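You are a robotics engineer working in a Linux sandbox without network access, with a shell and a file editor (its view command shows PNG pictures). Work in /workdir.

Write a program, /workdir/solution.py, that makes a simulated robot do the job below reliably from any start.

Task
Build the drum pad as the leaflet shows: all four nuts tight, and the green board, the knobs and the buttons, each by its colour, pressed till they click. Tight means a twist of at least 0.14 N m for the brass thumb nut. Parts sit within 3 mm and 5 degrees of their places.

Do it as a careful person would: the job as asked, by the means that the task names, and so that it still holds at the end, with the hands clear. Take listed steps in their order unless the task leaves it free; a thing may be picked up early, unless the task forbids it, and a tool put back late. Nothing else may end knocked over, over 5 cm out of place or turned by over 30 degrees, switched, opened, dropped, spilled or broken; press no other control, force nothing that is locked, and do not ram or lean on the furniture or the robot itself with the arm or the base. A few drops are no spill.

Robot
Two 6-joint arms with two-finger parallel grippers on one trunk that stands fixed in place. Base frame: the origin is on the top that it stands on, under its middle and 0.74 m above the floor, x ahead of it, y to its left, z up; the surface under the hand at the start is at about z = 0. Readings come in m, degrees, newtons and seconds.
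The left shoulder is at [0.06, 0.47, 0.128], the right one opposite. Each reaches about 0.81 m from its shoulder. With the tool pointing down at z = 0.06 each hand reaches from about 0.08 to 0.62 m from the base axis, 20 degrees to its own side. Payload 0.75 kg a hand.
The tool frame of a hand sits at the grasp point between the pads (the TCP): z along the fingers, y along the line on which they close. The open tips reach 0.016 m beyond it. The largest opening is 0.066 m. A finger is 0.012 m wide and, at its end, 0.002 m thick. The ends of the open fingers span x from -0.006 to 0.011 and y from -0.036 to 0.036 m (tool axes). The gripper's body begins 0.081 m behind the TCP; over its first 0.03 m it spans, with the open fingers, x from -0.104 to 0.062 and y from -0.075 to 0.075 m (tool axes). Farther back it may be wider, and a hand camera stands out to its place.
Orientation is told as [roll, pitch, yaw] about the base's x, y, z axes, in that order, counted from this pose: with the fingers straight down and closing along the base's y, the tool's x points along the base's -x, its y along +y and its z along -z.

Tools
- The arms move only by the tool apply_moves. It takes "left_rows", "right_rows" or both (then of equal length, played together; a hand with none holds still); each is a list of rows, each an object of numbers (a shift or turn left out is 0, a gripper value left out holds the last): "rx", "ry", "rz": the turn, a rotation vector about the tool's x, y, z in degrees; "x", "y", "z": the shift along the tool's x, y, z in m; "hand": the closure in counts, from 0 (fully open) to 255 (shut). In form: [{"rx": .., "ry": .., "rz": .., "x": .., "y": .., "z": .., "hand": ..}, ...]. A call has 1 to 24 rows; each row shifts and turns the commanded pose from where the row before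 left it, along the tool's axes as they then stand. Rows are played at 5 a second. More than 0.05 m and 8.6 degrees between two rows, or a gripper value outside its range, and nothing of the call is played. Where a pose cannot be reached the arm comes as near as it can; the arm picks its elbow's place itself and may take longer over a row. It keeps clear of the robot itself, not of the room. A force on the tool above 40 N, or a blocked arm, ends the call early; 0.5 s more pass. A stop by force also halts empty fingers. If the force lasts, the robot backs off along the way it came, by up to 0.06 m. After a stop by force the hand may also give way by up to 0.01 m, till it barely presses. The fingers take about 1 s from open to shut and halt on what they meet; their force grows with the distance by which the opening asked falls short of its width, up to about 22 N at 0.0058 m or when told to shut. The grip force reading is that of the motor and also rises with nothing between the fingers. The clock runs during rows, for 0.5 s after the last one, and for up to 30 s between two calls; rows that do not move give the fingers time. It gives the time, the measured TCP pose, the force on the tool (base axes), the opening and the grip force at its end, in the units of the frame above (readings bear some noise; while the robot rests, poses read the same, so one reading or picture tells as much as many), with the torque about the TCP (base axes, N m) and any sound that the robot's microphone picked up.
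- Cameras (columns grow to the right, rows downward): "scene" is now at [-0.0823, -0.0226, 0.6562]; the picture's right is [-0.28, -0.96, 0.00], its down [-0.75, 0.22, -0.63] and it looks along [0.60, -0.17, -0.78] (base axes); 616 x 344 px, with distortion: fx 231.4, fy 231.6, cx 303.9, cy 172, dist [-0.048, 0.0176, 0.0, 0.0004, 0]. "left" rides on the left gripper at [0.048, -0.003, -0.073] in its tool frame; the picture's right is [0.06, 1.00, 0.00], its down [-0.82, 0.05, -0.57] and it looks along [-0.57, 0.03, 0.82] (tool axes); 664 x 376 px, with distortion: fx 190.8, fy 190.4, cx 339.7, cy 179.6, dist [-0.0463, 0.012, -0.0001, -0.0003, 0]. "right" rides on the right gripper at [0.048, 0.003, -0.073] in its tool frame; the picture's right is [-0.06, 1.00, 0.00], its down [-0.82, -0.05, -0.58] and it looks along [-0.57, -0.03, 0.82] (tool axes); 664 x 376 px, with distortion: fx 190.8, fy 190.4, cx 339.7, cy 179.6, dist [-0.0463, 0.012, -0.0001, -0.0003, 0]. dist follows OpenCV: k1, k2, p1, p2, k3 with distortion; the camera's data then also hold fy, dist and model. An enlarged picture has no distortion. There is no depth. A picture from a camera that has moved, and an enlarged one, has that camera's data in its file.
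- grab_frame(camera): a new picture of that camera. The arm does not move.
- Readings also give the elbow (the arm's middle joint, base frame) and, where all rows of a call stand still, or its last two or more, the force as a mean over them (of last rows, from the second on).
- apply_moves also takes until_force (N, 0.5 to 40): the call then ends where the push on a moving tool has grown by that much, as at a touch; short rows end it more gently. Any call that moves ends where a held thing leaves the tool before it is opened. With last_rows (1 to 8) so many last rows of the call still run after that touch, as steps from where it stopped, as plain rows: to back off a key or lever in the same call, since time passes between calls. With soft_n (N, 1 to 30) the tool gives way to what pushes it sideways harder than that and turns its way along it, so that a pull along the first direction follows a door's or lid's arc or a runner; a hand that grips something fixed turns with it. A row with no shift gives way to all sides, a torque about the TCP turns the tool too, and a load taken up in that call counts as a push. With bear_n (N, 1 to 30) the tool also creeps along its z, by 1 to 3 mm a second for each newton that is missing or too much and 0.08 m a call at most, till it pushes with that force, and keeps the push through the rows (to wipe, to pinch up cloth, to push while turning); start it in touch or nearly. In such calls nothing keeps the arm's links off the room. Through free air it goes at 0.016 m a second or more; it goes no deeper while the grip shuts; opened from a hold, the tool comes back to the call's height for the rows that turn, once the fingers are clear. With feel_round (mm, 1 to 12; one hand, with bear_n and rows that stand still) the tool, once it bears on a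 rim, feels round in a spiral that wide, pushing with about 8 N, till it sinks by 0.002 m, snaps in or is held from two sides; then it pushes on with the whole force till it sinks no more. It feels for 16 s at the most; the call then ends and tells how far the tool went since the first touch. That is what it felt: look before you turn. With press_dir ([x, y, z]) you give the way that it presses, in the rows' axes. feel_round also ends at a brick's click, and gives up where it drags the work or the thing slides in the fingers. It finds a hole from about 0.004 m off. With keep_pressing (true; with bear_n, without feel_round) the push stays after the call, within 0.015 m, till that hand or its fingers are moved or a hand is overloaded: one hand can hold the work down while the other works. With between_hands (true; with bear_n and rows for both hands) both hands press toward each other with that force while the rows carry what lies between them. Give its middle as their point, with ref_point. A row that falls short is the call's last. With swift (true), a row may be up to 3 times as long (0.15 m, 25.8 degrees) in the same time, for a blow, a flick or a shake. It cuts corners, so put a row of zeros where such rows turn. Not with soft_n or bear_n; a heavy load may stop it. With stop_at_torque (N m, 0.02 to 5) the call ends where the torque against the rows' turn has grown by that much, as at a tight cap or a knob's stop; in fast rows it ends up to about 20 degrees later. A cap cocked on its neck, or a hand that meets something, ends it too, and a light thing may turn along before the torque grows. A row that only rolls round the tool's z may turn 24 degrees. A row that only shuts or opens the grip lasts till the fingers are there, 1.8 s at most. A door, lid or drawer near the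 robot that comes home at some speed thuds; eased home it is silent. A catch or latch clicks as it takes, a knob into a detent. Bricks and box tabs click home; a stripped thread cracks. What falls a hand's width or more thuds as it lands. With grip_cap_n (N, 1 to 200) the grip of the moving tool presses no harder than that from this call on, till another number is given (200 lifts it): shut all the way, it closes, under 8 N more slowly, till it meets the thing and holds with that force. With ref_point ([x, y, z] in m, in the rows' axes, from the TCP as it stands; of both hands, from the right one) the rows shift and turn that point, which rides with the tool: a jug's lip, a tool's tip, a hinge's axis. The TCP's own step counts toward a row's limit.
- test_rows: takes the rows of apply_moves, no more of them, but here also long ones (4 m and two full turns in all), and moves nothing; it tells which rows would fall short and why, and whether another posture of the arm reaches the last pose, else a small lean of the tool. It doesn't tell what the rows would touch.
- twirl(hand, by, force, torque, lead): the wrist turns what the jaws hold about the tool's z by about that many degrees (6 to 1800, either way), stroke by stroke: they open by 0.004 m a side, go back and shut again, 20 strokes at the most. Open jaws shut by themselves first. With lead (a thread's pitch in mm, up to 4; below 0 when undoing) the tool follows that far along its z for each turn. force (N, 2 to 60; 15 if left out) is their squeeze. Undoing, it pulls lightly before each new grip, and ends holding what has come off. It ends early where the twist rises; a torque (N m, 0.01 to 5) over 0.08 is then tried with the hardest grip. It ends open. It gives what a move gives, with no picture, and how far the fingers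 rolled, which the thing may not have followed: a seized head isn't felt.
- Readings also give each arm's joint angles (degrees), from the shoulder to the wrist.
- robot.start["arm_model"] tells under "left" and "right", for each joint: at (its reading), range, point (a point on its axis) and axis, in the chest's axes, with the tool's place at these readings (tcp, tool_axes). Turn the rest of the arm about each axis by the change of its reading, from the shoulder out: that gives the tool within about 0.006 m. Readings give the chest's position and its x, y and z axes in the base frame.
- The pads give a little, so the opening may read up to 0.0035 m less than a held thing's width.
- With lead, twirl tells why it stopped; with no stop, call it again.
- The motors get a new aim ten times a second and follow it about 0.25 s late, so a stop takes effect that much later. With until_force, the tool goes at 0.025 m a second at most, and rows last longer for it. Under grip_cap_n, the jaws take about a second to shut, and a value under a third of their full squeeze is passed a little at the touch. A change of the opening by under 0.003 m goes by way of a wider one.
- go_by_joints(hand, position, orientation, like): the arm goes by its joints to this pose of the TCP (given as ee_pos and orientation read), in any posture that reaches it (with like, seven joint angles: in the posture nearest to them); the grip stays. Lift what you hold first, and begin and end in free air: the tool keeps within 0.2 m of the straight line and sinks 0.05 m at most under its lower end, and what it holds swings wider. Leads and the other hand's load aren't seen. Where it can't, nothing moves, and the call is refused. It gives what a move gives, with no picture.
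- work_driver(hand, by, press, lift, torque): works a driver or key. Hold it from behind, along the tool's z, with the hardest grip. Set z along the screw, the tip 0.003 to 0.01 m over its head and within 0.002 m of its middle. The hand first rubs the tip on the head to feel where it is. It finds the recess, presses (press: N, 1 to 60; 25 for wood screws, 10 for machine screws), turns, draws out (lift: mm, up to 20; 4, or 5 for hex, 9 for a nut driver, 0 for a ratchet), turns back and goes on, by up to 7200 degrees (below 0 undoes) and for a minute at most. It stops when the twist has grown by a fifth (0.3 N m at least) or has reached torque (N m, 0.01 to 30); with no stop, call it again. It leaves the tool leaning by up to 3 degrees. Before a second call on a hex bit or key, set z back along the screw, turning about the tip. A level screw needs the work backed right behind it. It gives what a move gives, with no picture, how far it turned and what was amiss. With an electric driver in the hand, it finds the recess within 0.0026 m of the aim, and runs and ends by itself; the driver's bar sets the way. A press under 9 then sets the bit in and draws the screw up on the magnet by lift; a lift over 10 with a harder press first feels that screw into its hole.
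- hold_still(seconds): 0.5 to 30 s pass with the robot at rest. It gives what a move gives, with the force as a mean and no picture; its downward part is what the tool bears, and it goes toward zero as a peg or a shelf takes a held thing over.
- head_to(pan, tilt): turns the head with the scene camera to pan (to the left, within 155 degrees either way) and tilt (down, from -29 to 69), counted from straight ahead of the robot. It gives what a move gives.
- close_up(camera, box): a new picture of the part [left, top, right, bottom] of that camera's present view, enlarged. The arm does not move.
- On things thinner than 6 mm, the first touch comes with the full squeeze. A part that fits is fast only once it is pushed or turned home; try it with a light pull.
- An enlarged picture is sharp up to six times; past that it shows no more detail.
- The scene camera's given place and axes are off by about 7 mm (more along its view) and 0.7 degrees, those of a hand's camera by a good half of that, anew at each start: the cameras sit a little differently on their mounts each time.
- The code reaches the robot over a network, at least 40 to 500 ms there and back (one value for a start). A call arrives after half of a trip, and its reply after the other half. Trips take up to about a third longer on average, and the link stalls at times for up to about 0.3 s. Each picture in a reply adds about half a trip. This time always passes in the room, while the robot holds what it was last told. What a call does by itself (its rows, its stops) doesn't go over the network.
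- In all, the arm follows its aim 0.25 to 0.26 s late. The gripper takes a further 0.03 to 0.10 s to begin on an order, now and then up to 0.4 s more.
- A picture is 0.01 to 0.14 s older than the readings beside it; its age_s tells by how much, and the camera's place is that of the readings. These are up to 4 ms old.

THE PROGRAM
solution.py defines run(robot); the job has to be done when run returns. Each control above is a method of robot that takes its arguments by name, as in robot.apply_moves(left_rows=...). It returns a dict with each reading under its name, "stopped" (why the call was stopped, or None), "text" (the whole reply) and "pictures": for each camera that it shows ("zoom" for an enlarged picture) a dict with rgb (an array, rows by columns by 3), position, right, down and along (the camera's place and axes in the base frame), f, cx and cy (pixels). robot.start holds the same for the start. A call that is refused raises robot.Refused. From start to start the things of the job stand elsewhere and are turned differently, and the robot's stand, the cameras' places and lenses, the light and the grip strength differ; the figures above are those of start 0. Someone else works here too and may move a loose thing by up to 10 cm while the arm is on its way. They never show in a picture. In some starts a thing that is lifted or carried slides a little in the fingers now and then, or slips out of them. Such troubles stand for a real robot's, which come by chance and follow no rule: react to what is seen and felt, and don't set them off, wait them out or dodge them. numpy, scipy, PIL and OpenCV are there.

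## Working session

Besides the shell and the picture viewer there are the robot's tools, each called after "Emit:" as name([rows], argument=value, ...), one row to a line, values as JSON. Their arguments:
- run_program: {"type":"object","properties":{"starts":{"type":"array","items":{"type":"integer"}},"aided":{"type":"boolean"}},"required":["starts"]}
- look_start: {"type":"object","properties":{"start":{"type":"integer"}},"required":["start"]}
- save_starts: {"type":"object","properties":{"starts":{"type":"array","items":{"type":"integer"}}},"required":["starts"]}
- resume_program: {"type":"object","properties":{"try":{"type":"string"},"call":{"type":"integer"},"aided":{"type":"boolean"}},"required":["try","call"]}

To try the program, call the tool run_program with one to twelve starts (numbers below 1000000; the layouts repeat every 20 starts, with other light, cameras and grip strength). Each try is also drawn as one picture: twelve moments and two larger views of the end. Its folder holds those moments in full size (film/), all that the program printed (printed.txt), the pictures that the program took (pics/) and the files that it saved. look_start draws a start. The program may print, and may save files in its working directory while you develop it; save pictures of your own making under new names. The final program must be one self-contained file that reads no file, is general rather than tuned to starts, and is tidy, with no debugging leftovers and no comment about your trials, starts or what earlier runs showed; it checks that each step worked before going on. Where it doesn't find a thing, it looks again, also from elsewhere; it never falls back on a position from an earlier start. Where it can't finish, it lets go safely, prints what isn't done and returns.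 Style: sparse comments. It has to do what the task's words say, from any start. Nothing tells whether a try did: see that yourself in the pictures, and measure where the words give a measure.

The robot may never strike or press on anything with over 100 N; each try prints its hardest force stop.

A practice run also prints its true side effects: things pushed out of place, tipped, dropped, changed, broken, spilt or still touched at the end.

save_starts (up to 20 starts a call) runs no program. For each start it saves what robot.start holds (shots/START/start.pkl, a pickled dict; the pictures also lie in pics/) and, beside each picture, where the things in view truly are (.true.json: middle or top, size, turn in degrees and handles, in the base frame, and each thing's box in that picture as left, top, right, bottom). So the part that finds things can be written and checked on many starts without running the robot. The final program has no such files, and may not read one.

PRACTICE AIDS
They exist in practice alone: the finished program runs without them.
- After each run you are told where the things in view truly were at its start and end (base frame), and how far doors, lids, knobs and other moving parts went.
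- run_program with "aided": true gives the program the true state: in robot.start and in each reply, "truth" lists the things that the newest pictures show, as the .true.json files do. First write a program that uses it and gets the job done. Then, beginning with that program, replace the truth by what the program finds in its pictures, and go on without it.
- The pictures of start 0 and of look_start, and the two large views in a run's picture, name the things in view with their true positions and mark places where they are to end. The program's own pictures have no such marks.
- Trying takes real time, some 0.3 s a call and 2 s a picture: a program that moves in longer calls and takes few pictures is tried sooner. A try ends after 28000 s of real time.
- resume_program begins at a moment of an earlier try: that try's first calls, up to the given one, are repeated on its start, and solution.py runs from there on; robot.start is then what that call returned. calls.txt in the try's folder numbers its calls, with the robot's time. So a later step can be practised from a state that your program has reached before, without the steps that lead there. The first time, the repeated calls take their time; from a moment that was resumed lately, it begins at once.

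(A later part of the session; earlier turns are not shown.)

```bash
cd /workdir; diff -ru tmp/src_028 src | head -700
```

```text
diff -ru tmp/src_028/d_kit.py src/d_kit.py
--- tmp/src_028/d_kit.py	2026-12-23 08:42:49.039478764 +0000
+++ src/d_kit.py	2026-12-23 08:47:02.833524867 +0000
@@ -18,6 +18,11 @@
     return oblong(0.3, 0, *MAT_HALF, 8.3, (0, -0.3, -1), step=8, trim=10)
 
 
+def battens():
+    """The strips on which the board and the plate lie ready."""
+    return sum((block(135.5, s * 46 - 231, (20, 2.5), 0, 15.3) + block(0, s * 68 + 232, (67, 3.3), 0, 21) for s in (1, -1)), Edges())
+
+
 def case_outside():
     e = oblong(0, 0, 79.6, 99.66, CASE_TOP, WOOD, step=4)
     for s in (1, -1):
@@ -54,6 +59,10 @@
                 for s in (1, -1)), Edges())
 
 
+def speaker_ring():
+    return sum((block(22.4, 0, (1.6, 6.5), 20, 26.4).at(place(-29.85, 40, 0, a)) for a in range(0, 360, 30)), Edges())
+
+
 def plate_shape():
     e = oblong(30, 0, 10.46, 25.44, 15.1, DARKER) + oblong(30, 0, 10.46, 25.44, PLATE_THICK, DARKER, up=-1)
     for z, up in ((PLATE_THICK, 1), (0, -1)):
diff -ru tmp/src_028/e_parts.py src/e_parts.py
--- tmp/src_028/e_parts.py	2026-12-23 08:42:49.039596814 +0000
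+++ src/e_parts.py	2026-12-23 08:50:48.875005384 +0000
@@ -99,12 +99,15 @@
     def at(self, R, middle):
         return frame(R, middle - R @ self.middle)
 
-    def attitudes(self, tilts):
-        """Rotations with these tilts, so closely spaced that a fit can start from one of them."""
-        for tilt in np.array(tilts) * DEG:
-            span = 2 * np.pi / (self.folds or 1)
-            n = int(span * (1 if self.folds else 0.7 * np.sin(tilt)) * self.radius / (5 * self.grain)) + 1
-            yield from (turn_z(span * k / n) @ turn_y(tilt) for k in range(n))
+    def tipped(self, T, angle):
+        return [self.at(rot(heading(a) * angle) @ T[:3, :3], apply(T, self.middle)) for a in np.arange(6) * 60 * DEG]
+
+    def attitudes(self, tilt):
+        """Rotations with a tilt in degrees, so closely spaced that a fit can start from one of them."""
+        span = 2 * np.pi / (self.folds or 1)
+        n = int(span * (1 if self.folds else 0.7 * np.sin(tilt * DEG)) * self.radius / (5 * self.grain)) + 1
+        axes = [heading(a * DEG) for a in range(0, 360, 60)] if self.folds and tilt not in self.rests else [EY]
+        return [turn_z(span * k / n) @ rot(axis * tilt * DEG) for k in range(n) for axis in axes]
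 
 
 def button_kind(name, count, tone, *hues):
@@ -114,10 +117,10 @@
 
 YELLOW_BUTTON, GREEN_BUTTON = button_kind("yellow", 2, YELLOW, 62, 110, 11), button_kind("green", 1, GREEN, 115, 185, 14)
 RED_BUTTON, BLUE_BUTTON = button_kind("red", 2, RED, 0, 50, 22), button_kind("blue", 1, BLUE, 262, 293, 15)
-NUT = Kind("nut", 4, nut_shape(), 13, [(22, None, (0, 0, 8.5))], [(BRASS, 9), (DARKER, 2.7)], tinted(50, 115, 5), rests=(0, 90, 180))
+NUT = Kind("nut", 4, nut_shape(), 13, [(22, None, (0, 0, 8.5))], [(BRASS, 9), (DARKER, 2.7)], tinted(50, 150, 5), rests=(0, 90, 180))
 KNOB = Kind("knob", 2, knob_shape(), 17, [(21, None, (0, 0, 10))], [(None, 10), (DARKER, 9), (BLUE, 10)], grey, 0.55, (0, 90, 180))
 SPEAKER = Kind("speaker", 1, speaker_shape(), 16, [(22, None, (0, 0, 12.5)), (40, None, (0, 0, 2))],
-               [(None, 17), (DARKER, 8), (BLUE, 17)], grey, 0.45, (0, 124, 180))
+               [(None, 17), (DARKER, 8), (BLUE, 17), (LIGHTER, 15)], grey, 0.45, (0, 124, 180))
 BATTERY = Kind("battery", 1, battery_shape(), 16.5, [(26, 90, (0, 0, 13.5)), (48, 0, (0, 0, 13.5))], [(None, 27)],
                tinted(288, 350, 10), 0.38, (0, 90), 2, hued=True)
 BOARD = Kind("board", 1, board_shape(), 43, [(20, 90, (0, 0, 9.5)), (34, 0, (0, 0, 9.5))], [(None, 55)],
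diff -ru tmp/src_028/f_bench.py src/f_bench.py
--- tmp/src_028/f_bench.py	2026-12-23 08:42:49.039526284 +0000
+++ src/f_bench.py	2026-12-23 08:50:48.874500044 +0000
@@ -38,7 +38,8 @@
 
 class Bench:
     """The landmarks, the fixed obstacles and the parts. base, case and lid are the poses of the robot,
-    the case and the fitted plate. blanks are parts that weren't there at a close look."""
+    the case and the fitted plate. blanks are finds that came to nothing at a close look. strayed is
+    the kind of a part that may have come to lie anywhere, also in or on the case."""
 
     def __init__(self, shoulders):
         self.shoulders = shoulders
@@ -46,7 +47,7 @@
         for x, y, _ in np.array(shoulders) / MM:
             self.stand += block(x, y, (104,), 0, 14) + block(x, y, (66,), 0, 150)
         self.base, self.case, self.lid, self.parts = np.eye(4), np.eye(4), None, []
-        self.clutter, self.sounds, self.blanks = np.zeros((0, 3)), [], []
+        self.clutter, self.sounds, self.blanks, self.strayed = np.zeros((0, 3)), [], [], None
         self.arrange()
         self.floors, self.walls = self.floors[:1], self.stand.blocks
 
@@ -55,14 +56,14 @@
         leaflet = block(0, 0, (8, 213), 0, 305).at(frame(turn_y(29 * DEG), (0.2, 0, 0)))
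         floors = block(0, 0, (2000, 2000), -500, 0.15) + block(0, 0, np.add(MAT_HALF, 4), -50, MAT_TOP + 0.15)
         floors += block(0, 0, (80, 100), 0, CASE_FLOOR + 0.15).at(self.case)
-        case, lid = case_outside().at(self.case), Edges()
+        case, lid, self.holders = case_outside().at(self.case), Edges(), []
         if self.lid is None:
-            self.work = case + case_inside().at(self.case)
+            self.work, self.holders = case + case_inside().at(self.case), (battery_bay() + speaker_ring()).at(self.case).blocks
         else:
             self.work, lid = Edges(blocks=case.blocks) + PLATE.shape.at(self.lid), Edges(blocks=PLATE.blocks).at(self.lid)
         studs = sum((block(x, y, (2.6,), 0, STUD_TOP) for x, y in STUDS), Edges()).at(self.case)
         self.landmarks = mat_shape() + self.work
-        self.floors, self.walls = (floors + lid).blocks, (self.stand.at(self.base) + leaflet + case + studs + lid).blocks
+        self.floors, self.walls = (floors + lid).blocks, (self.stand.at(self.base) + leaflet + battens() + case + studs + lid).blocks
 
     def move_case(self, pose, lid_change):
         for part in self.parts:
@@ -75,12 +76,19 @@
         """The height of what lies under a point."""
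         return max(B[2, 3] + half[2] for B, half in self.floors if (np.abs(apply(inv(B), point))[:2] < half[:2]).all())
 
+    def over_case(self, point, margin):
+        return all(np.abs(apply(inv(self.case), point)[:2]) < np.array([0.08, 0.1]) + margin)
+
     def loose(self, kind=None):
         return [part for part in self.parts if not part.placed and part.in_hand is None and kind in (None, part.kind)]
 
     def forget(self, part):
         self.parts = [other for other in self.parts if other is not part]
 
+    def discount(self, part):
+        self.forget(part)
+        self.blanks.append(part)
+
     def in_reach(self, point):
         return min(norm((apply(self.base, shoulder) - point)[:2]) for shoulder in self.shoulders) < 0.72 and point[0] < 0.33
 
diff -ru tmp/src_028/g_arm.py src/g_arm.py
--- tmp/src_028/g_arm.py	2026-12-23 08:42:49.039710734 +0000
+++ src/g_arm.py	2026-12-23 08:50:48.874797894 +0000
@@ -198,6 +198,10 @@
                 break
         note_move(self, reply)  #dbg
         self.carry_along()
+        if self.held and (self.width < 0.008 or "left the tool" in reply["text"]):
+            lost, self.held = self.held, None
+            self.bench.forget(lost)
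+            raise Trouble("the %s slipped out" % lost.kind.name)
         return reply
 
     def follow(self, path, width=None, rest=1):
@@ -349,9 +353,9 @@
         self.play([], width)
 
     def let_go(self, spare=0.01):
-        self.set_opening(min(self.width + spare, WIDEST))
         if self.held:
             self.held.in_hand = self.held = None
+        self.set_opening(min(self.width + spare, WIDEST))
 
     def rise(self, height, width=None):
         """Lifts the hand, leaning it outward as far as the arm's length demands."""
diff -ru tmp/src_028/i_find.py src/i_find.py
--- tmp/src_028/i_find.py	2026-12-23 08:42:49.039632934 +0000
+++ src/i_find.py	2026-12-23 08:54:42.003647888 +0000
@@ -39,31 +39,48 @@
     return Part(kind, found.pose @ inv(centre), found.share * found.count / (found.count + 10))
 
 
-def patch_of(pic, kind, point, slack, blocks, detail=1.0):
-    """The part of a picture round a place where a part may be, less what the blocks hide of it."""
+def patch_of(pic, kind, point, slack, blocks, detail=1.0, decoys=()):
+    """The part of a picture round a place where a part may be, less the decoys and the blocks in front."""
     patch = pic.patch(point, kind.radius + slack + 6 * kind.grain, kind.grain / detail)
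     eye = patch.cam[:3, 3]
-    sightline = np.linspace(point, eye, 40)
-    blocks = [b for b in blocks if distance([b], sightline).min() < kind.radius + slack + 0.01]
-    if blocks:
-        X = apply(patch.cam, patch.rays(np.dstack(np.mgrid[:patch.h, :patch.w][::-1])) * norm(point - eye))
-        patch.hidden |= ndimage.binary_dilation(behind(blocks, X.reshape(-1, 3), eye).reshape(patch.h, patch.w))
+    for masks, depth in (([b for b in blocks if b[0][2, 3] + b[1][-1] > point[2]], 1), (decoys, 2)):
+        sightline = np.linspace(eye, eye + depth * (point - eye), 40 * depth)
+        masks = [b for b in masks if distance([b], sightline).min() < kind.radius + slack + 0.01]
+        if masks:
+            X = apply(patch.cam, patch.rays(np.dstack(np.mgrid[:patch.h, :patch.w][::-1])) * depth * norm(point - eye))
+            patch.hidden |= ndimage.binary_dilation(behind(masks, X.reshape(-1, 3), eye).reshape(patch.h, patch.w))
     return patch
 
 
+def at_height(eye, point, z):
+    return eye + (point - eye) * (eye[2] - z) / (eye[2] - point[2])
+
+
+def perches(kind, point, eye, bench):
+    """The places where a part may be that is seen toward a point."""
+    levels = np.array([30, 42, CASE_TOP] if bench.lid is None else [49, 58]) * MM if kind is bench.strayed else []
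+    places = [at_height(eye, point, level + kind.middle[2]) for level in levels]
+    places = [point] + [there for there in places if bench.over_case(there, 0.5 * kind.radius)]
+    return [there for there in places if not behind(bench.walls, there[None] + 0.015 * EZ, eye)[0]]
+
+
 def locate(pic, kind, point, slack, bench, known=None):
     """The part of this kind that best explains the picture within slack of a point.
 
     A known part is sought more thoroughly, and is more readily taken to lie as it did.
+    A strayed part may lie at any tilt, and on the case at any height.
     """
-    patch = patch_of(pic, kind, point, slack, bench.walls + (bench.part_blocks([known]) if known else []))
-    field, eye, tries = edge_field(patch), patch.cam[:3, 3], []
-    for tilt in kind.rests + ((25, 50, 130, 155) if known and not kind.folds else ()):
-        poses = [kind.at(R, eye + (point - eye) * (eye[2] - bench.level(point) - kind.height(R)) / (eye[2] - point[2]))
-                 for R in kind.attitudes([tilt])]
-        tries += sorted((best_shift(patch, field, kind.shape, T, int(slack / kind.grain)) for T in poses), key=lambda t: -t[0])[:2]
+    strayed = kind is bench.strayed
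+    perched = strayed and bench.over_case(point, 0.5 * kind.radius)
+    decoys = [] if known else bench.holders + bench.part_blocks(bench.loose())
+    patch = patch_of(pic, kind, point, slack, bench.walls + (bench.part_blocks([known]) if known else []), decoys=decoys)
+    field, eye, reach, tries = edge_field(patch), patch.cam[:3, 3], int(slack / kind.grain), []
+    slants = (20,) * (strayed or kind is BOARD) if kind.folds else (25, 50, 130, 155) * (strayed or bool(known))
+    for tilt in kind.rests + slants:
+        poses = [kind.at(R, point if perched else at_height(eye, point, bench.level(point) + kind.height(R))) for R in kind.attitudes(tilt)]
+        tries += sorted((best_shift(patch, field, kind.shape, T, reach) for T in poses), key=lambda t: -t[0])[:2]
     if known:
-        tries.append(best_shift(patch, field, kind.shape, known.pose, int(slack / kind.grain)))
+        tries.append(best_shift(patch, field, kind.shape, known.pose, reach))
     best = max(match for match, _ in tries)
     if best < 0.25:
         return Part(kind, tries[0][1])
@@ -76,10 +93,9 @@
         return part.merit + 0.04 * same + 0.01 * np.cos(part.tilt) - 0.003 * min(12, *abs(part.tilt / DEG - np.array(kind.rests)))
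 
     parts = fitted(T for match, T in tries if match > 0.65 * best)
-    for _ in range(2 if known else 0):
-        part = max(parts, key=credit)
-        poses = [kind.at(rot(heading(a) * 14 * DEG) @ part.pose[:3, :3], part.middle) for a in np.arange(6) * 60 * DEG]
-        parts += fitted(best_shift(patch, field, kind.shape, T, 4)[1] for T in poses + [part.pose])
+    for _ in range(2 if known else strayed):
+        pose = max(parts, key=credit).pose
+        parts += fitted(best_shift(patch, field, kind.shape, T, 4)[1] for T in kind.tipped(pose, 14 * DEG) + [pose])
     first = max(parts, key=credit)
     second = max((p for p in parts if angle_between(p.pose[:3, 2], first.pose[:3, 2]) > 40 * DEG), key=credit, default=None)
     if known and second and credit(second) > credit(first) - 0.12:
@@ -173,15 +189,17 @@
     for kind in kinds:
         wanted, tried = kind.count - sum(part.kind is kind for part in fixed), []
         taken = [b for part in fixed + [p for p in found if p.merit > CERTAIN] for b in part.blocks()]
-        rows = [[(pic, point) for pic, point in islice(view.spots(kind, *cue), 40) if distance(taken, point) > 0.004 and bench.in_reach(point)
-                 and not behind(bench.walls, point[None] + 0.015 * EZ, pic.cam[:3, 3])[0]][:wanted + patience] for cue in kind.cues]
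-        for pic, point in filter(None, chain(*zip_longest(*rows))):
+        spots = [[(pic, point, perches(kind, point, pic.cam[:3, 3], bench)) for pic, point in islice(view.spots(kind, *cue), 40)]
+                 for cue in kind.cues]
+        rows = [[spot for spot in row if spot[2] and distance(taken, np.array(spot[2])).min() > 0.004 and bench.in_reach(spot[1])]
+                [:wanted + patience] for row in spots]
+        for pic, point, places in filter(None, chain(*zip_longest(*rows))):
             certain = [part for part in found if part.kind is kind and part.merit > CERTAIN]
             if len(certain) >= wanted:
                 break
             if all(norm((point - other)[:2]) > 0.5 * kind.radius for other in tried + [part.middle for part in certain]):
                 tried.append(point)
-                part = locate(pic, kind, point, 0.45 * kind.radius + 0.008, bench)
+                part = max((locate(pic, kind, there, 0.45 * kind.radius + 0.008, bench) for there in places), key=lambda p: p.merit)
                 misses = sum(blank.kind is kind and blank.overlaps(part) for blank in bench.blanks)
                 if part.merit > LIKELY + 0.15 * misses and not any(part.overlaps(other) for other in certain + fixed):
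                     found.append(part)
diff -ru tmp/src_028/k_job.py src/k_job.py
--- tmp/src_028/k_job.py	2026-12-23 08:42:49.039691674 +0000
+++ src/k_job.py	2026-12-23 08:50:48.874112944 +0000
@@ -83,6 +83,8 @@
         kind, bench = seat.kind, self.bench
         if not bench.loose(kind):
             self.take_stock()
+        if not bench.loose(kind):
+            self.record([self.head.zoom(bench.case[:3, 3] + 0.05 * EZ, 0.11)], [kind], bench.case[:3, 3], 0.13, 0.45)
         for x, y in ((0.11, -0.08), (0, -0.03), (0.1, -0.3), (-0.08, -0.36), (-0.22, -0.14), (0.11, 0.1), (-0.03, 0.3), (-0.22, 0.14)):
             spot = np.array([x, y, 0.02])
             arm = self.nearest_arm(spot)
@@ -106,8 +108,7 @@
             part.pose, part.examined = rested(pic, seen, bench).pose, True
             self.record([whole], [k for k in self.wanted() if k is not PLATE], part.middle, 0.075, CERTAIN, 0, [part])
         else:
-            bench.forget(part)
-            bench.blanks.append(part)
+            bench.discount(part)
             self.record([whole], [kind], part.middle, 0.16, 0.48)
         say("examine", kind.name, seen.merit, part.middle / MM, part.tilt / DEG, versus(part, pic), whole.sure)  #dbg
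         return there
@@ -132,9 +133,7 @@
                 d = offset(raised(grip.pose, HOVER), arm.pose)
                 if norm(d[:3]) < 0.025 and norm(d[3:]) < 12 * DEG:
                     return grip
-        if not part.examined:
-            self.bench.forget(part)
-            self.bench.blanks.append(part)
+        self.bench.discount(part)
         raise Trouble("the %s can't be reached" % part.kind.name)
 
     def grasp(self, grip, part):
@@ -153,8 +152,6 @@
     def check_hold(self, arm):
         """Measures how the part sits in the fingers. The picture tells its direction better than its distance."""
         part, kind, axes = arm.held, arm.held.kind, arm.pose[:3, :3]
-        if arm.width < 0.008:
-            raise Trouble("the %s slipped out" % kind.name)
         pic = arm.zoom(part.middle, kind.radius + 0.008)
         poses = [kind.at(rot(axes[:, 1] * a * DEG) @ part.pose[:3, :3], part.middle) for a in (0, -12, 12)]
         firm = near_pose(pic, kind, poses[:1], spread((2, 0.7, 2), 2 if kind.folds else 0.7, axes), slack=0.008)
@@ -328,9 +325,6 @@
     def recover(self):
         """Empties the hands, takes them away and looks at the whole bench."""
         for arm in self.arms:
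-            if arm.held and arm.width < 0.008:
-                self.bench.forget(arm.held)
-                arm.held = None
             if arm.held:
                 arm.rise(0.025)
                 self.set_down(arm, arm)
@@ -345,6 +339,7 @@
             for attempt in range(7):
                 if seat not in self.done:
                     checkpoint(self, "%s %d" % (seat.label, attempt))  #dbg
+                    self.bench.strayed = seat.kind if attempt and seat not in self.filled else None
                     try:
                         if attempt:
                             self.recover()
```

```bash
cd /workdir; cat src/k_job.py
```

```text
# ---------------------------------------------------------------- the job

class Seat:
    """Where a part belongs, in mm. It meets its guides at entry above there, is lowered to drop, and counts
    as in them when it is lower than within. A part that snaps in is pressed on its top.
    """

    def __init__(self, kind, label, x, y, z, entry, drop, within, top=0, in_lid=False):
        self.kind, self.label, self.place, self.snaps, self.in_lid = kind, label, place(x, y, z), top > 0, in_lid
        self.entry, self.drop, self.within, self.top = entry * MM, drop * MM, within * MM, top * MM

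    def pose(self, bench):
        return (shifted(bench.lid, -EZ * bench.lid[2, 3]) if self.in_lid else bench.case) @ self.place


def side_name(y):
    return "left" if y > 0 else "right" if y < 0 else "middle"


BUTTON_KINDS = [YELLOW_BUTTON, GREEN_BUTTON, YELLOW_BUTTON, RED_BUTTON, BLUE_BUTTON, RED_BUTTON]
SEATS = [Seat(BOARD, "green board", 36, 0, 27.4, 10, 3, 7.5, top=14.2),
         Seat(SPEAKER, "loudspeaker", -29.85, 40, 20.6, 6, -1.5, 3),
         Seat(BATTERY, "battery", -29.85, -37.9, 20.6, 7, -1.5, 3.5),
         Seat(PLATE, "top plate", 0, 0, LID_LEVEL, 16, -2, 2),
         *(Seat(NUT, "%s %s nut" % ("back" if x > 0 else "front", side_name(y)), x, y, 62.5, 3.8, -2.5, 1.7) for x, y in STUDS[::-1]),
         *(Seat(kind, "%s %s" % (side_name(y), kind.name), x, y, 41.5, 16, 4, 10, top=28, in_lid=True)
           for kind, (x, y) in zip(BUTTON_KINDS, BUTTON_HOLES)),
         *(Seat(KNOB, side_name(y) + " knob", x, y, 60, 11, 3, 7.5, top=17) for x, y in SHAFTS)]
BOARD_SEAT = SEATS[0]
PECKS = [np.zeros(3)] * 2 + [heading(a * DEG) * r * MM for r, a in ((1.2, 0), (1.2, 180), (1.2, 90), (1.2, 270), (2.2, 45), (2.2, 225))]


class Job:
    """filled tells which part is in which seat; clicked holds the seats whose parts were heard to snap in."""

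    def __init__(self, robot):
        self.bench = Bench([Linkage(robot.start, side).shoulder for side in ("left", "right")])
        self.arms = [Arm(robot, side, self.bench) for side in ("left", "right")]
        self.head = Head(robot, self.bench)
        self.filled, self.clicked, self.done = {}, set(), []

    def use(self, arm):
        for other in self.arms:
            if other is not arm:
                other.park()
        return arm

    def nearest_arm(self, point):
        return min(self.arms, key=lambda arm: norm(arm.shoulder - point))

    # Finding the parts.

    def prepare(self):
        if self.head.whole is None:
            self.use(None)
            self.head.find_kit()
            self.take_stock()
        for arm in self.arms:
            if not arm.calibrated:
                self.use(arm).calibrate()

    def record(self, pics, kinds, centre, radius, least=LIKELY, patience=5, but=()):
        """Records the loose parts in some pictures."""
        seen = search(pics, kinds, centre * [1, 1, 0] + 0.02 * EZ, radius, self.bench, patience)
        seen = [part for part in seen if part.merit > least and not any(map(part.overlaps, but))]
        say("note", *["%s %.2f %s %d," % (p.kind.name, p.merit, (p.middle / MM).round(), p.tilt / DEG) for p in seen if not any(p.kind is o.kind and p.overlaps(o) for o in self.bench.parts)])  #dbg
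        self.bench.take_in(seen + list(but))

    def wanted(self):
        return [kind for kind in KINDS if any(seat.kind is kind and seat not in self.filled for seat in SEATS)]

    def take_stock(self):
        self.use(None)
        self.head.find_case()
        pics, centre = self.head.tiles(), apply(self.bench.base, (0.31, -0.03, 0.02))
        self.bench.clutter = TopView(pics, centre, 0.55).clutter(self.bench)
        self.record(pics, self.wanted(), centre, 0.52)

    def choose(self, seat):
        """A loose part for a seat. If none is known, the head and then the hands look for one."""
        kind, bench = seat.kind, self.bench
        if not bench.loose(kind):
            self.take_stock()
        if not bench.loose(kind):
            self.record([self.head.zoom(bench.case[:3, 3] + 0.05 * EZ, 0.11)], [kind], bench.case[:3, 3], 0.13, 0.45)
        for x, y in ((0.11, -0.08), (0, -0.03), (0.1, -0.3), (-0.08, -0.36), (-0.22, -0.14), (0.11, 0.1), (-0.03, 0.3), (-0.22, 0.14)):
            spot = np.array([x, y, 0.02])
            arm = self.nearest_arm(spot)
            if not bench.loose(kind) and self.use(arm).view(spot, 0.1, -15):
                self.record([arm.look()], [kind], spot, 0.22)
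        if not bench.loose(kind):
            bench.blanks.clear()
            raise Trouble("no %s was found" % kind.name)
        shoulder = self.nearest_arm(seat.place[:3, 3]).shoulder
        in_the_way = [part for part in bench.loose(kind) if bench.level(part.middle) > 0.015]
        return min(in_the_way or bench.loose(kind), key=lambda part: norm(part.middle - shoulder) + part.failures)

    def examine(self, arm, part):
        """Takes a close look at a part and at what lies round it. Tells whether it is there."""
        bench, kind = self.bench, part.kind
        whole = arm.look()
        pic = arm.zoom(part.middle, kind.radius + 0.018)
        seen = locate(pic, kind, part.middle, 0.016, bench, part)
        there = seen.merit > (0.48 if kind.folds else LIKELY)
        if there:
            part.pose, part.examined = rested(pic, seen, bench).pose, True
            self.record([whole], [k for k in self.wanted() if k is not PLATE], part.middle, 0.075, CERTAIN, 0, [part])
        else:
            bench.discount(part)
            self.record([whole], [kind], part.middle, 0.16, 0.48)
        say("examine", kind.name, seen.merit, part.middle / MM, part.tilt / DEG, versus(part, pic), whole.sure)  #dbg
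        return there

    # Picking up and setting down.

    def approach(self, part, seat):
        """Brings a hand over a part. Returns the grip, or None if the part has gone."""
        grip = best_grip(self.arms, part, seat) if part.examined or part.tilt < 15 * DEG else None
        for attempt in range(4):
            if grip:
                arm = self.use(grip.arm)
                arm.travel(raised(grip.pose, HOVER), min(grip.width + 0.03, WIDEST))
            else:
                arm = self.use(self.nearest_arm(part.middle))
                if attempt or not arm.view(part.middle):
                    break
            if not self.examine(arm, part):
                return None
            grip = best_grip(self.arms, part, seat)
            if grip and grip.arm is arm:
                d = offset(raised(grip.pose, HOVER), arm.pose)
                if norm(d[:3]) < 0.025 and norm(d[3:]) < 12 * DEG:
                    return grip
        self.bench.discount(part)
        raise Trouble("the %s can't be reached" % part.kind.name)

    def grasp(self, grip, part):
        arm, T = grip.arm, grip.pose
        arm.slide(raised(T, 0.03), raised(T, 0.002), width=grip.opening, rest=2)
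        arm.settle(T[:3, 3], within=0.8 * MM, tries=2)
        arm.set_opening(0)
        say("closed", arm.width / MM, offset(arm.pose, T) / U6)  #dbg
        if abs(arm.width + MM - grip.width) > 0.003:
            raise Trouble("the fingers missed the %s" % part.kind.name)
        meant, got = inv(T) @ part.pose, inv(arm.pose) @ part.pose
        part.in_hand, arm.held = nudged(meant, offset(got, meant) * [1, 0, 1, 0, 1, 0]), part
        arm.slide(raised(arm.pose, 0.04))
        self.check_hold(arm)

    def check_hold(self, arm):
        """Measures how the part sits in the fingers. The picture tells its direction better than its distance."""
        part, kind, axes = arm.held, arm.held.kind, arm.pose[:3, :3]
        pic = arm.zoom(part.middle, kind.radius + 0.008)
        poses = [kind.at(rot(axes[:, 1] * a * DEG) @ part.pose[:3, :3], part.middle) for a in (0, -12, 12)]
        firm = near_pose(pic, kind, poses[:1], spread((2, 0.7, 2), 2 if kind.folds else 0.7, axes), slack=0.008)
        swung = near_pose(pic, kind, poses, spread((2, 0.7, 2), (1.5, 8, 1.5), axes), slack=0.008)
        seen = swung if swung.merit > firm.merit + 0.05 else firm
        say("hold", firm.merit, swung.merit, offset(inv(arm.pose) @ seen.pose, part.in_hand) / U6, apply(inv(arm.pose) @ seen.pose, kind.grips[0][2]) / MM, arm.width / MM, versus(seen, pic))  #dbg
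        shift, ray = seen.middle - part.middle, unit(seen.middle - pic.cam[:3, 3])
        if seen.merit < (0.18 if norm(shift) < 1.5 * MM else 0.3):
            raise Trouble("the %s sits badly in the fingers" % kind.name)
        doubt = np.diag([1, 1, 2]) * max(norm(np.cross(shift, ray)), 0.3 * MM) ** 2
        depth_doubt = np.outer(ray, ray) * ((0.4 if kind.folds else 1.5) * MM) ** 2
        part.pose = shifted(seen.pose, doubt @ np.linalg.solve(doubt + depth_doubt, shift) - shift)
        part.in_hand = inv(arm.pose) @ part.pose

    def set_down(self, arm, taker):
        part = arm.held
        T = way_down(arm, part, taker)
        arm.travel(raised(T, 0.035))
        arm.look()
        pose = T @ part.in_hand
        T = shifted(T, EZ * (MAT_TOP * MM - apply(pose, part.kind.corners)[:, 2].min()))
        arm.slide(raised(T, 0.003), pace=0.008, rest=2)
        arm.creep(apply(arm.pose, PAD) * [1, 1, 0] + EZ * (apply(T, PAD)[2] - 0.5 * MM), PAD, free=False)
        lean = -np.arcsin(T[2, 0])
        R = rot(T[:3, 1] * (lean - falls_to(part.kind, part.in_hand, lean))) @ part.pose[:3, :3]
        arm.let_go(0.014)
        part.pose = part.kind.at(R, part.middle)
        arm.slide(raised(arm.pose, HOVER))

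    def fetch(self, seat):
        """Returns an arm that holds a part for the seat, and the tool's pose there."""
        part = None
        for _ in range(10):
            if part not in self.bench.loose():
                part = self.choose(seat)
            part.failures += 1
            grip = self.approach(part, seat)
            if grip:
                self.grasp(grip, part)
                cost, T = way_in(grip.arm, part, part.in_hand, grip.width, seat)
                say("way in", cost, T is not None and grip.arm.solve(T) / DEG)  #dbg
                if cost < DETOUR + 2:
                    return grip.arm, T
                self.set_down(grip.arm, self.nearest_arm(seat.place[:3, 3]))
        raise Trouble("the %s couldn't be taken the right way up" % seat.kind.name)

    # Fitting a part.

    def aim(self, arm, seat, target, peck):
        """Holds the part just over its guides. Returns the goal for its foot as this arm reckons it."""
        part, over = arm.held, EZ * (seat.entry + 1.5 * MM)
        arm.look()
        self.check_hold(arm)
        arm.slide(shifted(target, over + peck + 0.003 * EZ) @ inv(part.in_hand), pace=0.006, rest=2)
        if seat.kind is PLATE:
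            target = part.pose @ inv(self.head.find_plate(part.pose, arm.pose)) @ target
            arm.settle(target[:3, 3] + over + peck + 0.002 * EZ, part.in_hand[:3, 3], 0.6 * MM, 2)
            for _ in range(4):
                yaw = offset(target, part.pose)[5]
                if abs(yaw) > 0.12 * DEG:
                    arm.play([nudged(arm.command, np.r_[0, 0, 0, EZ * (yaw + np.sign(yaw) * 0.08 * DEG)])], rest=2)
        if part.tilt > 5 * DEG:
            raise Trouble("the %s can't be held level" % seat.kind.name)
        arm.settle(target[:3, 3] + over + peck, part.in_hand[:3, 3], 0.4 * MM)
        say("aimed", offset(part.pose, target) / U6, versus(part, arm.zoom(part.middle, part.kind.radius + 0.01)))  #dbg
        return target[:3, 3] + peck

    def lower(self, arm, seat, goal):
        """Tells whether the held part has gone down into its guides."""
        part = arm.held
        for height in [*np.linspace(seat.entry + MM, seat.drop, 2 + int((seat.entry - seat.drop) / 0.0055))[1:], seat.drop - MM]:
            arm.creep(goal + EZ * height, part.in_hand[:3, 3], free=False)
            say("  at", (part.pose[:3, 3] - goal) / MM, height / MM, arm.force)  #dbg
            above = part.pose[2, 3] - goal[2]
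            if height <= seat.drop and above < seat.within:
                return True
            if above > height + 0.0045:
                break
        return False

    def insert(self, arm, T, seat):
        """Lowers the held part into its seat. Where it meets a rim, it is lifted and aimed anew."""
        part = arm.held
        target, hover = shifted(T @ part.in_hand, -EZ * seat.drop), EZ * (seat.entry - seat.drop + 0.015)
        if seat.kind is NUT and part.middle[0] < -0.08 and target[0, 3] > 0:
            arm.travel(shifted(T, hover + [-0.15, 0.02 * np.sign(target[1, 3]), 0]))  # round the open holes
        arm.travel(shifted(T, hover))
        for peck in PECKS:
            if self.lower(arm, seat, self.aim(arm, seat, target, peck)):
                break
            arm.slide(shifted(arm.pose, EZ * (target[2, 3] + seat.entry + 0.013 - part.pose[2, 3])), pace=0.006)
        else:
            raise Trouble("the %s doesn't go in" % seat.label)
        arm.let_go()
        arm.rise(0.035)
        self.check_seat(arm, part, seat, target)

    def check_seat(self, arm, part, seat, target):
        bench, kind = self.bench, seat.kind
        pic = arm.zoom(part.middle, kind.radius + 0.012)
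        tipped = [kind.at(rot(heading(a * DEG) * 0.004 / kind.radius) @ target[:3, :3], apply(target, kind.middle + 0.003 * EZ))
                  for a in (0, 90, 180, 270)]
        cover = [] if kind is PLATE else bench.walls + bench.part_blocks([part]) + battery_bay().at(bench.case).blocks
        level, askew = (near_pose(pic, kind, poses, spread(3, 4), cover) for poses in ([target], tipped))
        seen = askew if askew.merit > level.merit + 0.04 else level
        d = offset(seen.pose, target)
        say("seated", level.merit, askew.merit, d / U6, versus(seen, pic))  #dbg
        self.hear(seat)
        most_tilt = 10 if seat.snaps or kind is NUT else 1.5 if kind is PLATE else 6
        if seat not in self.clicked and (seen.merit < 0.3 or norm(d[:2]) > 0.0035 or d[2] > 0.8 * seat.within + MM or seen.tilt > most_tilt * DEG):
            part.pose, part.examined = seen.pose if seen.merit > 0.5 else part.pose, False
            raise Trouble("the %s isn't in its place" % seat.label)
        self.filled[seat], part.placed, part.pose = part, True, target
        if kind is PLATE:
            bench.forget(part)
            bench.lid = target
            bench.arrange()
            self.use(None)
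            self.head.find_case()

    def hear(self, seat):
        """Books the sounds so far. A knob's shaft passes the push on, so there the board may pop out or snap in."""
        for sound in self.bench.sounds:
            if "snap" in sound and seat.snaps:
                self.clicked.add(BOARD_SEAT if seat.kind is KNOB and seat in self.clicked else seat)
            elif "pop" in sound:
                self.clicked.discard(seat if seat.in_lid else BOARD_SEAT)
        self.bench.sounds.clear()

    def press_home(self, seat, top, on_shaft):
        """Presses with the shut fingertips till a part clicks. A shaft is a lever on the board, so it is
        pressed gently and by the arm on its own side."""
        options = []
        for arm in [self.arms[int(top[1] < 0)]] if on_shaft else self.arms:
            for lean in range(0, 31, 3):
                tip = np.array([3.5 + min(lean, 5), 0, 16]) * MM
                T = arm.over(top, lean * DEG) @ frame(None, -tip)
                options.append((strain(arm, T, 0.03) + (lean / (10 if on_shaft else 16)) ** 2 + arm.parked, (arm, T, tip)))
        _, choice = cheapest(options, lambda choice: crowding(choice[1], 0, self.bench, self.filled[seat]))
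        if choice is None:
            raise Trouble("the %s can't be reached" % seat.label)
        arm, T, tip = choice
        self.use(arm).travel(shifted(T, EZ * 0.028), 0)
        arm.look()
        arm.slide(shifted(T, EZ * 0.007), pace=0.008, rest=2)
        arm.settle(top + EZ * 0.004, tip, 0.7 * MM if on_shaft else MM)
        arm.press(tip, top, *((6, 4 * MM) if on_shaft else (20, 9 * MM)))
        arm.rise(0.03)
        self.hear(seat)
        if seat not in self.clicked:
            raise Trouble("the %s didn't click" % seat.label)

    def screw(self, seat):
        arm = self.use(self.nearest_arm(seat.place[:3, 3]))
        Wrench(arm, self.filled[seat]).tighten()
        self.use(None)
        self.head.find_case()

    def fill(self, seat):
        self.prepare()
        if seat not in self.filled:
            if seat.kind is KNOB and BOARD_SEAT not in self.clicked:
                self.press_home(BOARD_SEAT, apply(seat.pose(self.bench), EZ * 0.01), True)
            self.insert(*self.fetch(seat), seat)
        checkpoint(self, "placed " + seat.label)  #dbg
        if seat.snaps and seat not in self.clicked:
            self.press_home(seat, apply(seat.pose(self.bench), EZ * seat.top), seat.kind is KNOB)
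        if seat.kind is NUT:
            self.screw(seat)

    def recover(self):
        """Empties the hands, takes them away and looks at the whole bench."""
        for arm in self.arms:
            if arm.held:
                arm.rise(0.025)
                self.set_down(arm, arm)
            elif not arm.parked:
                arm.let_go()
                arm.rise(0.04)
        if self.head.whole is not None:
            self.take_stock()

    def build(self):
        for seat in SEATS:
            for attempt in range(7):
                if seat not in self.done:
                    checkpoint(self, "%s %d" % (seat.label, attempt))  #dbg
                    self.bench.strayed = seat.kind if attempt and seat not in self.filled else None
                    try:
                        if attempt:
                            self.recover()
                        self.fill(seat)
                        self.done.append(seat)
                    except Trouble as trouble:
                        say("TROUBLE", trouble)  #dbg
                        print("%s: %s" % (seat.label, trouble))
                    self.hear(seat)
            if seat not in self.done:
                self.recover()
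                break
        self.use(None)

    def left_to_do(self):
        return [seat.label for seat in SEATS if seat not in self.done or seat.snaps and seat not in self.clicked]


def run(robot):
    job = Job(robot)
    job = resumed(job, robot)  #dbg
    try:
        job.build()
    except (Trouble, robot.Refused) as trouble:
        print("Stopped:", trouble)
    left = job.left_to_do()
    print("Not done: " + ", ".join(left) if left else "The drum pad is built.")
```

```bash
cd /workdir; for r in runs/029_*; do echo "== $r"; grep -E "TROUBLE|DROP|STOPPED|CRASH" $r/say.txt | cut -c1-150 | head -30; done; cat exp/dropB.py
```

```text
== runs/029_start162
121 196 TROUBLE the loudspeaker isn't in its place
216 358 DROP nut [-211.1 79.9 46.0]
218 361 TROUBLE the nut slipped out
349 578 STOPPED stopped in row 14 (left hand): the torque grew by the amount asked; the commanded pose is now the measured one stopped in row 14 (left
456 758 STOPPED stopped in row 14 (left hand): the torque grew by the amount asked; the commanded pose is now the measured one stopped in row 14 (left
563 942 STOPPED stopped in row 14 (right hand): the torque grew by the amount asked; the commanded pose is now the measured one stopped in row 14 (rig
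669 1130 STOPPED stopped in row 14 (right hand): the torque grew by the amount asked; the commanded pose is now the measured one stopped in row 14 (ri
713 1191 DROP yellow button [-4.6 44.0 84.7]
715 1194 TROUBLE the yellow button slipped out
787 1318 DROP green button [-50.1 -133.9 106.4]
789 1320 TROUBLE the green button slipped out
890 1481 DROP red button [-138.5 -144.7 124.2]
892 1484 TROUBLE the red button slipped out
943 1570 DROP blue button [-46.0 -1.7 86.4]
945 1573 TROUBLE the blue button slipped out
1052 1760 DROP knob [35.8 -43.9 107.7]
1054 1762 TROUBLE the knob slipped out
1074 1796 DROP knob [33.6 47.6 101.3]
1076 1799 TROUBLE the knob slipped out
1111 1861 STOPPED stopped in row 4 (right hand): the force on the tool passed its limit at 40 N (the readings are from after the stop); the commanded 
1111 1861 TROUBLE the right arm met something
1152 1928 TROUBLE the left knob isn't in its place
1187 1983 TROUBLE the knob can't be reached
1214 2040 STOPPED stopped in row 8 (right hand): the held thing left the tool; the commanded pose is now the measured one stops so far: 1, the hardest
1214 2040 TROUBLE the knob slipped out
1268 2164 TROUBLE no knob was found
== runs/029_start172
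187 302 DROP nut [-144.3 157.0 62.3]
189 304 TROUBLE the nut slipped out
281 478 STOPPED stopped in row 14 (left hand): the torque grew by the amount asked; the commanded pose is now the measured one stopped in row 14 (left
399 665 STOPPED stopped in row 13 (left hand): the torque grew by the amount asked; the commanded pose is now the measured one stopped in row 13 (left
704 1192 DROP yellow button [-86.4 -143.8 114.9]
706 1195 TROUBLE the yellow button slipped out
841 1416 DROP red button [-133.0 -147.2 59.1]
843 1418 TROUBLE the red button slipped out
897 1504 DROP blue button [-50.2 1.1 92.9]
899 1508 TROUBLE the blue button slipped out
901 1511 STOPPED None right hand out of reach, approached as far as the arm can: row 5 (row 5: the arm is stretched; short by 0.004 m and 0.0 degrees)
919 1539 TROUBLE the fingers missed the blue button
937 1568 TROUBLE the fingers missed the blue button
955 1596 TROUBLE the fingers missed the blue button
1102 1812 TROUBLE the right knob didn't click
1121 1840 TROUBLE the right knob didn't click
== runs/029_start173
89 134 TROUBLE the battery can't be reached
160 244 DROP nut [-246.2 48.6 35.8]
162 247 TROUBLE the nut slipped out
253 401 STOPPED stopped in row 14 (left hand): the torque grew by the amount asked; the commanded pose is now the measured one stopped in row 14 (left
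305 469 TROUBLE the front left nut isn't in its place
340 523 TROUBLE the front left nut isn't in its place
423 669 STOPPED stopped in row 14 (left hand): the torque grew by the amount asked; the commanded pose is now the measured one stopped in row 14 (left
532 849 STOPPED stopped in row 14 (right hand): the torque grew by the amount asked; the commanded pose is now the measured one stopped in row 14 (rig
592 942 TROUBLE the nut can't be reached
704 1143 STOPPED stopped in row 14 (right hand): the torque grew by the amount asked; the commanded pose is now the measured one stopped in row 14 (ri
745 1200 DROP yellow button [-71.1 -65.8 128.7]
747 1203 TROUBLE the yellow button slipped out
954 1515 DROP red button [-62.6 -168.6 111.2]
956 1518 TROUBLE the red button slipped out
1009 1589 DROP knob [47.8 -7.4 119.0]
1011 1592 TROUBLE the knob slipped out
1099 1740 TROUBLE no knob was found
1115 1762 TROUBLE the knob can't be reached
1171 1878 TROUBLE no knob was found
1187 1901 TROUBLE the knob can't be reached
1256 2046 TROUBLE no knob was found
1279 2088 TROUBLE the knob can't be reached
1355 2231 TROUBLE no knob was found
== runs/029_start174
210 256 DROP nut [63.2 84.9 75.6]
213 260 STOPPED stopped in row 2 (left hand): the held thing left the tool; the commanded pose is now the measured one stopped in row 2 (left hand): t
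213 260 TROUBLE the nut slipped out
414 551 STOPPED stopped in row 14 (left hand): the torque grew by the amount asked; the commanded pose is now the measured one stopped in row 14 (left
519 698 STOPPED stopped in row 14 (right hand): the torque grew by the amount asked; the commanded pose is now the measured one stopped in row 14 (rig
640 860 STOPPED stopped in row 2 (right hand): the torque grew by the amount asked; the commanded pose is now the measured one stopped in row 2 (right
677 901 DROP yellow button [-130.2 -280.4 62.0]
679 904 TROUBLE the yellow button slipped out
748 1001 DROP green button [-6.3 0.3 86.1]
750 1003 TROUBLE the green button slipped out
776 1034 TROUBLE the green button can't be reached
802 1065 TROUBLE the green button can't be reached
839 1121 TROUBLE no green button was found
868 1156 TROUBLE the green button can't be reached
894 1188 TROUBLE the green button can't be reached
931 1245 TROUBLE no green button was found
== runs/029_start175
164 233 DROP nut [-81.5 105.0 93.9]
166 235 TROUBLE the nut slipped out
274 402 STOPPED stopped in row 3 (left hand): the torque grew by the amount asked; the commanded pose is now the measured one stopped in row 3 (left h
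420 608 STOPPED stopped in row 13 (left hand): the torque grew by the amount asked; the commanded pose is now the measured one stopped in row 13 (left
528 768 STOPPED stopped in row 14 (right hand): the torque grew by the amount asked; the commanded pose is now the measured one stopped in row 14 (rig
639 934 STOPPED stopped in row 14 (right hand): the torque grew by the amount asked; the commanded pose is now the measured one stopped in row 14 (rig
680 985 DROP yellow button [-121.1 -227.4 74.6]
682 988 TROUBLE the yellow button slipped out
735 1062 DROP green button [-54.7 -82.0 130.6]
737 1065 TROUBLE the green button slipped out
892 1278 DROP red button [-60.9 -190.9 100.2]
894 1280 TROUBLE the red button slipped out
948 1355 DROP knob [-30.5 -129.9 64.2]
950 1357 TROUBLE the knob slipped out
970 1386 DROP knob [30.0 41.7 119.9]
972 1388 TROUBLE the knob slipped out
1072 1519 TROUBLE the left knob doesn't go in
1184 1663 TROUBLE the left knob doesn't go in
1317 1845 TROUBLE the left knob doesn't go in
1440 2009 TROUBLE the knob can't be reached
1498 2124 TROUBLE no knob was found
1520 2153 TROUBLE the knob can't be reached
1542 2184 TROUBLE the knob can't be reached
1579 2257 TROUBLE no knob was found
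1601 2286 TROUBLE the knob can't be reached
1670 2422 STOPPED stopped in row 6 (right hand): the held thing left the tool; the commanded pose is now the measured one stopped in row 6 (right hand
1670 2422 TROUBLE the knob slipped out
== runs/029_start176
158 270 DROP nut [-105.5 103.3 80.0]
160 273 TROUBLE the nut slipped out
245 440 STOPPED stopped in row 14 (left hand): the torque grew by the amount asked; the commanded pose is now the measured one stopped in row 14 (left
349 628 STOPPED stopped in row 14 (left hand): the torque grew by the amount asked; the commanded pose is now the measured one stopped in row 14 (left
477 858 STOPPED stopped in row 14 (right hand): the torque grew by the amount asked; the commanded pose is now the measured one stopped in row 14 (rig
621 1122 STOPPED stopped in row 14 (right hand): the torque grew by the amount asked; the commanded pose is now the measured one stopped in row 14 (ri
694 1246 DROP green button [-6.5 -1.7 84.8]
696 1249 TROUBLE the green button slipped out
722 1293 TROUBLE the green button can't be reached
748 1339 TROUBLE the green button can't be reached
783 1402 TROUBLE no green button was found
809 1444 TROUBLE the green button can't be reached
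835 1488 TROUBLE the green button can't be reached
870 1552 TROUBLE no green button was found
== runs/029_start177
154 245 DROP nut [-176.8 81.1 64.1]
156 248 TROUBLE the nut slipped out
247 408 STOPPED stopped in row 14 (left hand): the torque grew by the amount asked; the commanded pose is now the measured one stopped in row 14 (left
365 614 STOPPED stopped in row 14 (left hand): the torque grew by the amount asked; the commanded pose is now the measured one stopped in row 14 (left
474 796 STOPPED stopped in row 14 (right hand): the torque grew by the amount asked; the commanded pose is now the measured one stopped in row 14 (rig
545 890 TROUBLE the back right nut isn't in its place
581 942 TROUBLE the back right nut isn't in its place
691 1143 STOPPED stopped in row 14 (right hand): the torque grew by the amount asked; the commanded pose is now the measured one stopped in row 14 (ri
790 1288 DROP yellow button [15.4 -237.1 86.3]
792 1291 TROUBLE the yellow button slipped out
805 1307 TROUBLE the yellow button can't be reached
840 1368 TROUBLE no yellow button was found
853 1385 TROUBLE the yellow button can't be reached
888 1446 TROUBLE no yellow button was found
901 1463 TROUBLE the yellow button can't be reached
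924 1493 TROUBLE the yellow button can't be reached
== runs/029_start178
148 218 DROP nut [-208.7 87.4 55.0]
150 220 TROUBLE the nut slipped out
256 358 TROUBLE the back left nut doesn't go in
351 526 STOPPED stopped in row 14 (left hand): the torque grew by the amount asked; the commanded pose is now the measured one stopped in row 14 (left
464 700 STOPPED stopped in row 14 (left hand): the torque grew by the amount asked; the commanded pose is now the measured one stopped in row 14 (left
571 873 STOPPED stopped in row 6 (right hand): the torque grew by the amount asked; the commanded pose is now the measured one stopped in row 6 (right
575 876 TROUBLE the hand has drifted off the nut
593 902 STOPPED stopped in row 2 (right hand): the torque grew by the amount asked; the commanded pose is now the measured one stopped in row 2 (right
697 1068 STOPPED stopped in row 14 (right hand): the torque grew by the amount asked; the commanded pose is now the measured one stopped in row 14 (ri
736 1119 DROP yellow button [-219.9 -224.1 54.2]
738 1121 TROUBLE the yellow button slipped out
869 1306 DROP red button [-135.2 -149.7 59.4]
871 1309 TROUBLE the red button slipped out
931 1395 DROP blue button [-168.1 -250.0 52.7]
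933 1398 TROUBLE the blue button slipped out
1043 1548 DROP knob [36.2 48.9 103.5]
1045 1550 TROUBLE the knob slipped out
1106 1646 DROP knob [31.7 -145.2 102.1]
1108 1649 TROUBLE the knob slipped out
== runs/029_start179
254 373 STOPPED stopped in row 14 (left hand): the torque grew by the amount asked; the commanded pose is now the measured one stopped in row 14 (left
299 434 DROP nut [-110.0 73.9 86.1]
301 436 TROUBLE the nut slipped out
539 804 STOPPED stopped in row 14 (right hand): the torque grew by the amount asked; the commanded pose is now the measured one stopped in row 14 (rig
685 1017 DROP yellow button [-188.6 -139.1 94.4]
687 1019 TROUBLE the yellow button slipped out
755 1118 DROP green button [-41.9 -157.5 73.1]
757 1121 TROUBLE the green button slipped out
854 1242 DROP red button [-160.3 -195.9 74.5]
856 1245 TROUBLE the red button slipped out
926 1333 DROP blue button [-49.8 1.0 81.6]
928 1335 TROUBLE the blue button slipped out
941 1351 TROUBLE the blue button can't be reached
972 1401 TROUBLE the blue button can't be reached
1004 1445 TROUBLE no blue button was found
1017 1461 TROUBLE the blue button can't be reached
1048 1512 TROUBLE the blue button can't be reached
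1080 1556 TROUBLE no blue button was found
== runs/029_start180
245 361 STOPPED stopped in row 14 (left hand): the torque grew by the amount asked; the commanded pose is now the measured one stopped in row 14 (left
291 424 DROP nut [-135.6 36.2 81.1]
293 427 TROUBLE the nut slipped out
401 618 STOPPED stopped in row 14 (left hand): the torque grew by the amount asked; the commanded pose is now the measured one stopped in row 14 (left
498 762 STOPPED stopped in row 14 (right hand): the torque grew by the amount asked; the commanded pose is now the measured one stopped in row 14 (rig
599 919 STOPPED stopped in row 14 (right hand): the torque grew by the amount asked; the commanded pose is now the measured one stopped in row 14 (rig
667 1003 DROP green button [-38.0 -127.4 95.6]
669 1005 TROUBLE the green button slipped out
773 1145 DROP red button [-55.8 -204.3 86.3]
775 1148 TROUBLE the red button slipped out
860 1270 DROP blue button [-73.3 -168.0 115.5]
862 1273 TROUBLE the blue button slipped out
951 1383 DROP knob [33.0 52.8 83.2]
965 1399 TROUBLE the knob can't be held level
967 1402 DROP knob [23.7 45.6 110.7]
969 1404 TROUBLE the knob slipped out
1069 1537 STOPPED None right hand out of reach, approached as far as the arm can: row 3 (row 3: the arm can't take that pose from this posture; short 
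1070 1537 TROUBLE the left knob isn't in its place
1074 1545 STOPPED None right hand out of reach, approached as far as the arm can: row 15 (row 15: joint 4, 6 at its end (1 is at the shoulder); short 
1081 1545 TROUBLE the green board can't be reached
1088 1545 TROUBLE the green board can't be reached
1095 1545 TROUBLE the green board can't be reached
1102 1545 TROUBLE the green board can't be reached
== runs/029_start181
89 125 TROUBLE the loudspeaker isn't in its place
197 276 DROP nut [44.2 91.1 106.4]
199 279 TROUBLE the nut slipped out
279 408 STOPPED stopped in row 14 (left hand): the torque grew by the amount asked; the commanded pose is now the measured one stopped in row 14 (left
391 569 STOPPED stopped in row 14 (left hand): the torque grew by the amount asked; the commanded pose is now the measured one stopped in row 14 (left
535 771 STOPPED stopped in row 14 (right hand): the torque grew by the amount asked; the commanded pose is now the measured one stopped in row 14 (rig
642 932 STOPPED stopped in row 14 (right hand): the torque grew by the amount asked; the commanded pose is now the measured one stopped in row 14 (rig
681 979 DROP yellow button [-31.6 -3.9 122.5]
683 981 TROUBLE the yellow button slipped out
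735 1054 DROP green button [-4.9 -1.1 86.3]
737 1056 TROUBLE the green button slipped out
750 1072 TROUBLE the green button can't be reached
776 1105 TROUBLE the green button can't be reached
813 1165 TROUBLE no green button was found
826 1180 TROUBLE the green button can't be reached
852 1214 TROUBLE the green button can't be reached
889 1274 TROUBLE no green button was found
== runs/029_start183
155 216 DROP nut [64.2 84.3 86.9]
157 218 TROUBLE the nut slipped out
188 260 TROUBLE the back left nut isn't in its place
222 310 TROUBLE the nut can't be held level
312 452 STOPPED stopped in row 14 (left hand): the torque grew by the amount asked; the commanded pose is now the measured one stopped in row 14 (left
412 599 STOPPED stopped in row 14 (left hand): the torque grew by the amount asked; the commanded pose is now the measured one stopped in row 14 (left
562 819 STOPPED stopped in row 14 (right hand): the torque grew by the amount asked; the commanded pose is now the measured one stopped in row 14 (rig
625 906 TROUBLE the nut can't be reached
709 1039 TROUBLE the fingers missed the nut
764 1133 TROUBLE no nut was found
796 1178 TROUBLE the fingers missed the nut
910 1366 TROUBLE the nut can't be reached
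945 1429 TROUBLE no nut was found
987 1499 TROUBLE the nut can't be reached
_rng=np.random.default_rng(int(_os.getcwd().split('start')[-1].split('_')[0]))
_drops={}
_follow=Arm.follow
def _dropping(self,path,width=None,rest=1):
    part=self.held
    if part is not None and _drops.get(part.kind,0)<DROP_MOST.get(part.kind,0) and part.middle[2]>0.0:
        far=norm(self.true(path[-1])[:2,3]-self.pose[:2,3])>0.05
        if _rng.random()<(DROP_P if far else DROP_P/5):
            _drops[part.kind]=_drops.get(part.kind,0)+1
            _follow(self,path[:1+_rng.integers(len(path))],None,0)
            say('DROP',part.kind.name,part.middle/MM)
            self.set_opening(min(self.width+0.006,WIDEST));self.set_opening(0)
            return _follow(self,path[-1:],None,rest) if not far else self.travel(self.true(path[-1]))
    return _follow(self,path,width,rest)
Arm.follow=_dropping
DROP_P=0.55;DROP_MOST={NUT:1,YELLOW_BUTTON:1,GREEN_BUTTON:1,RED_BUTTON:1,BLUE_BUTTON:1,KNOB:2}
```

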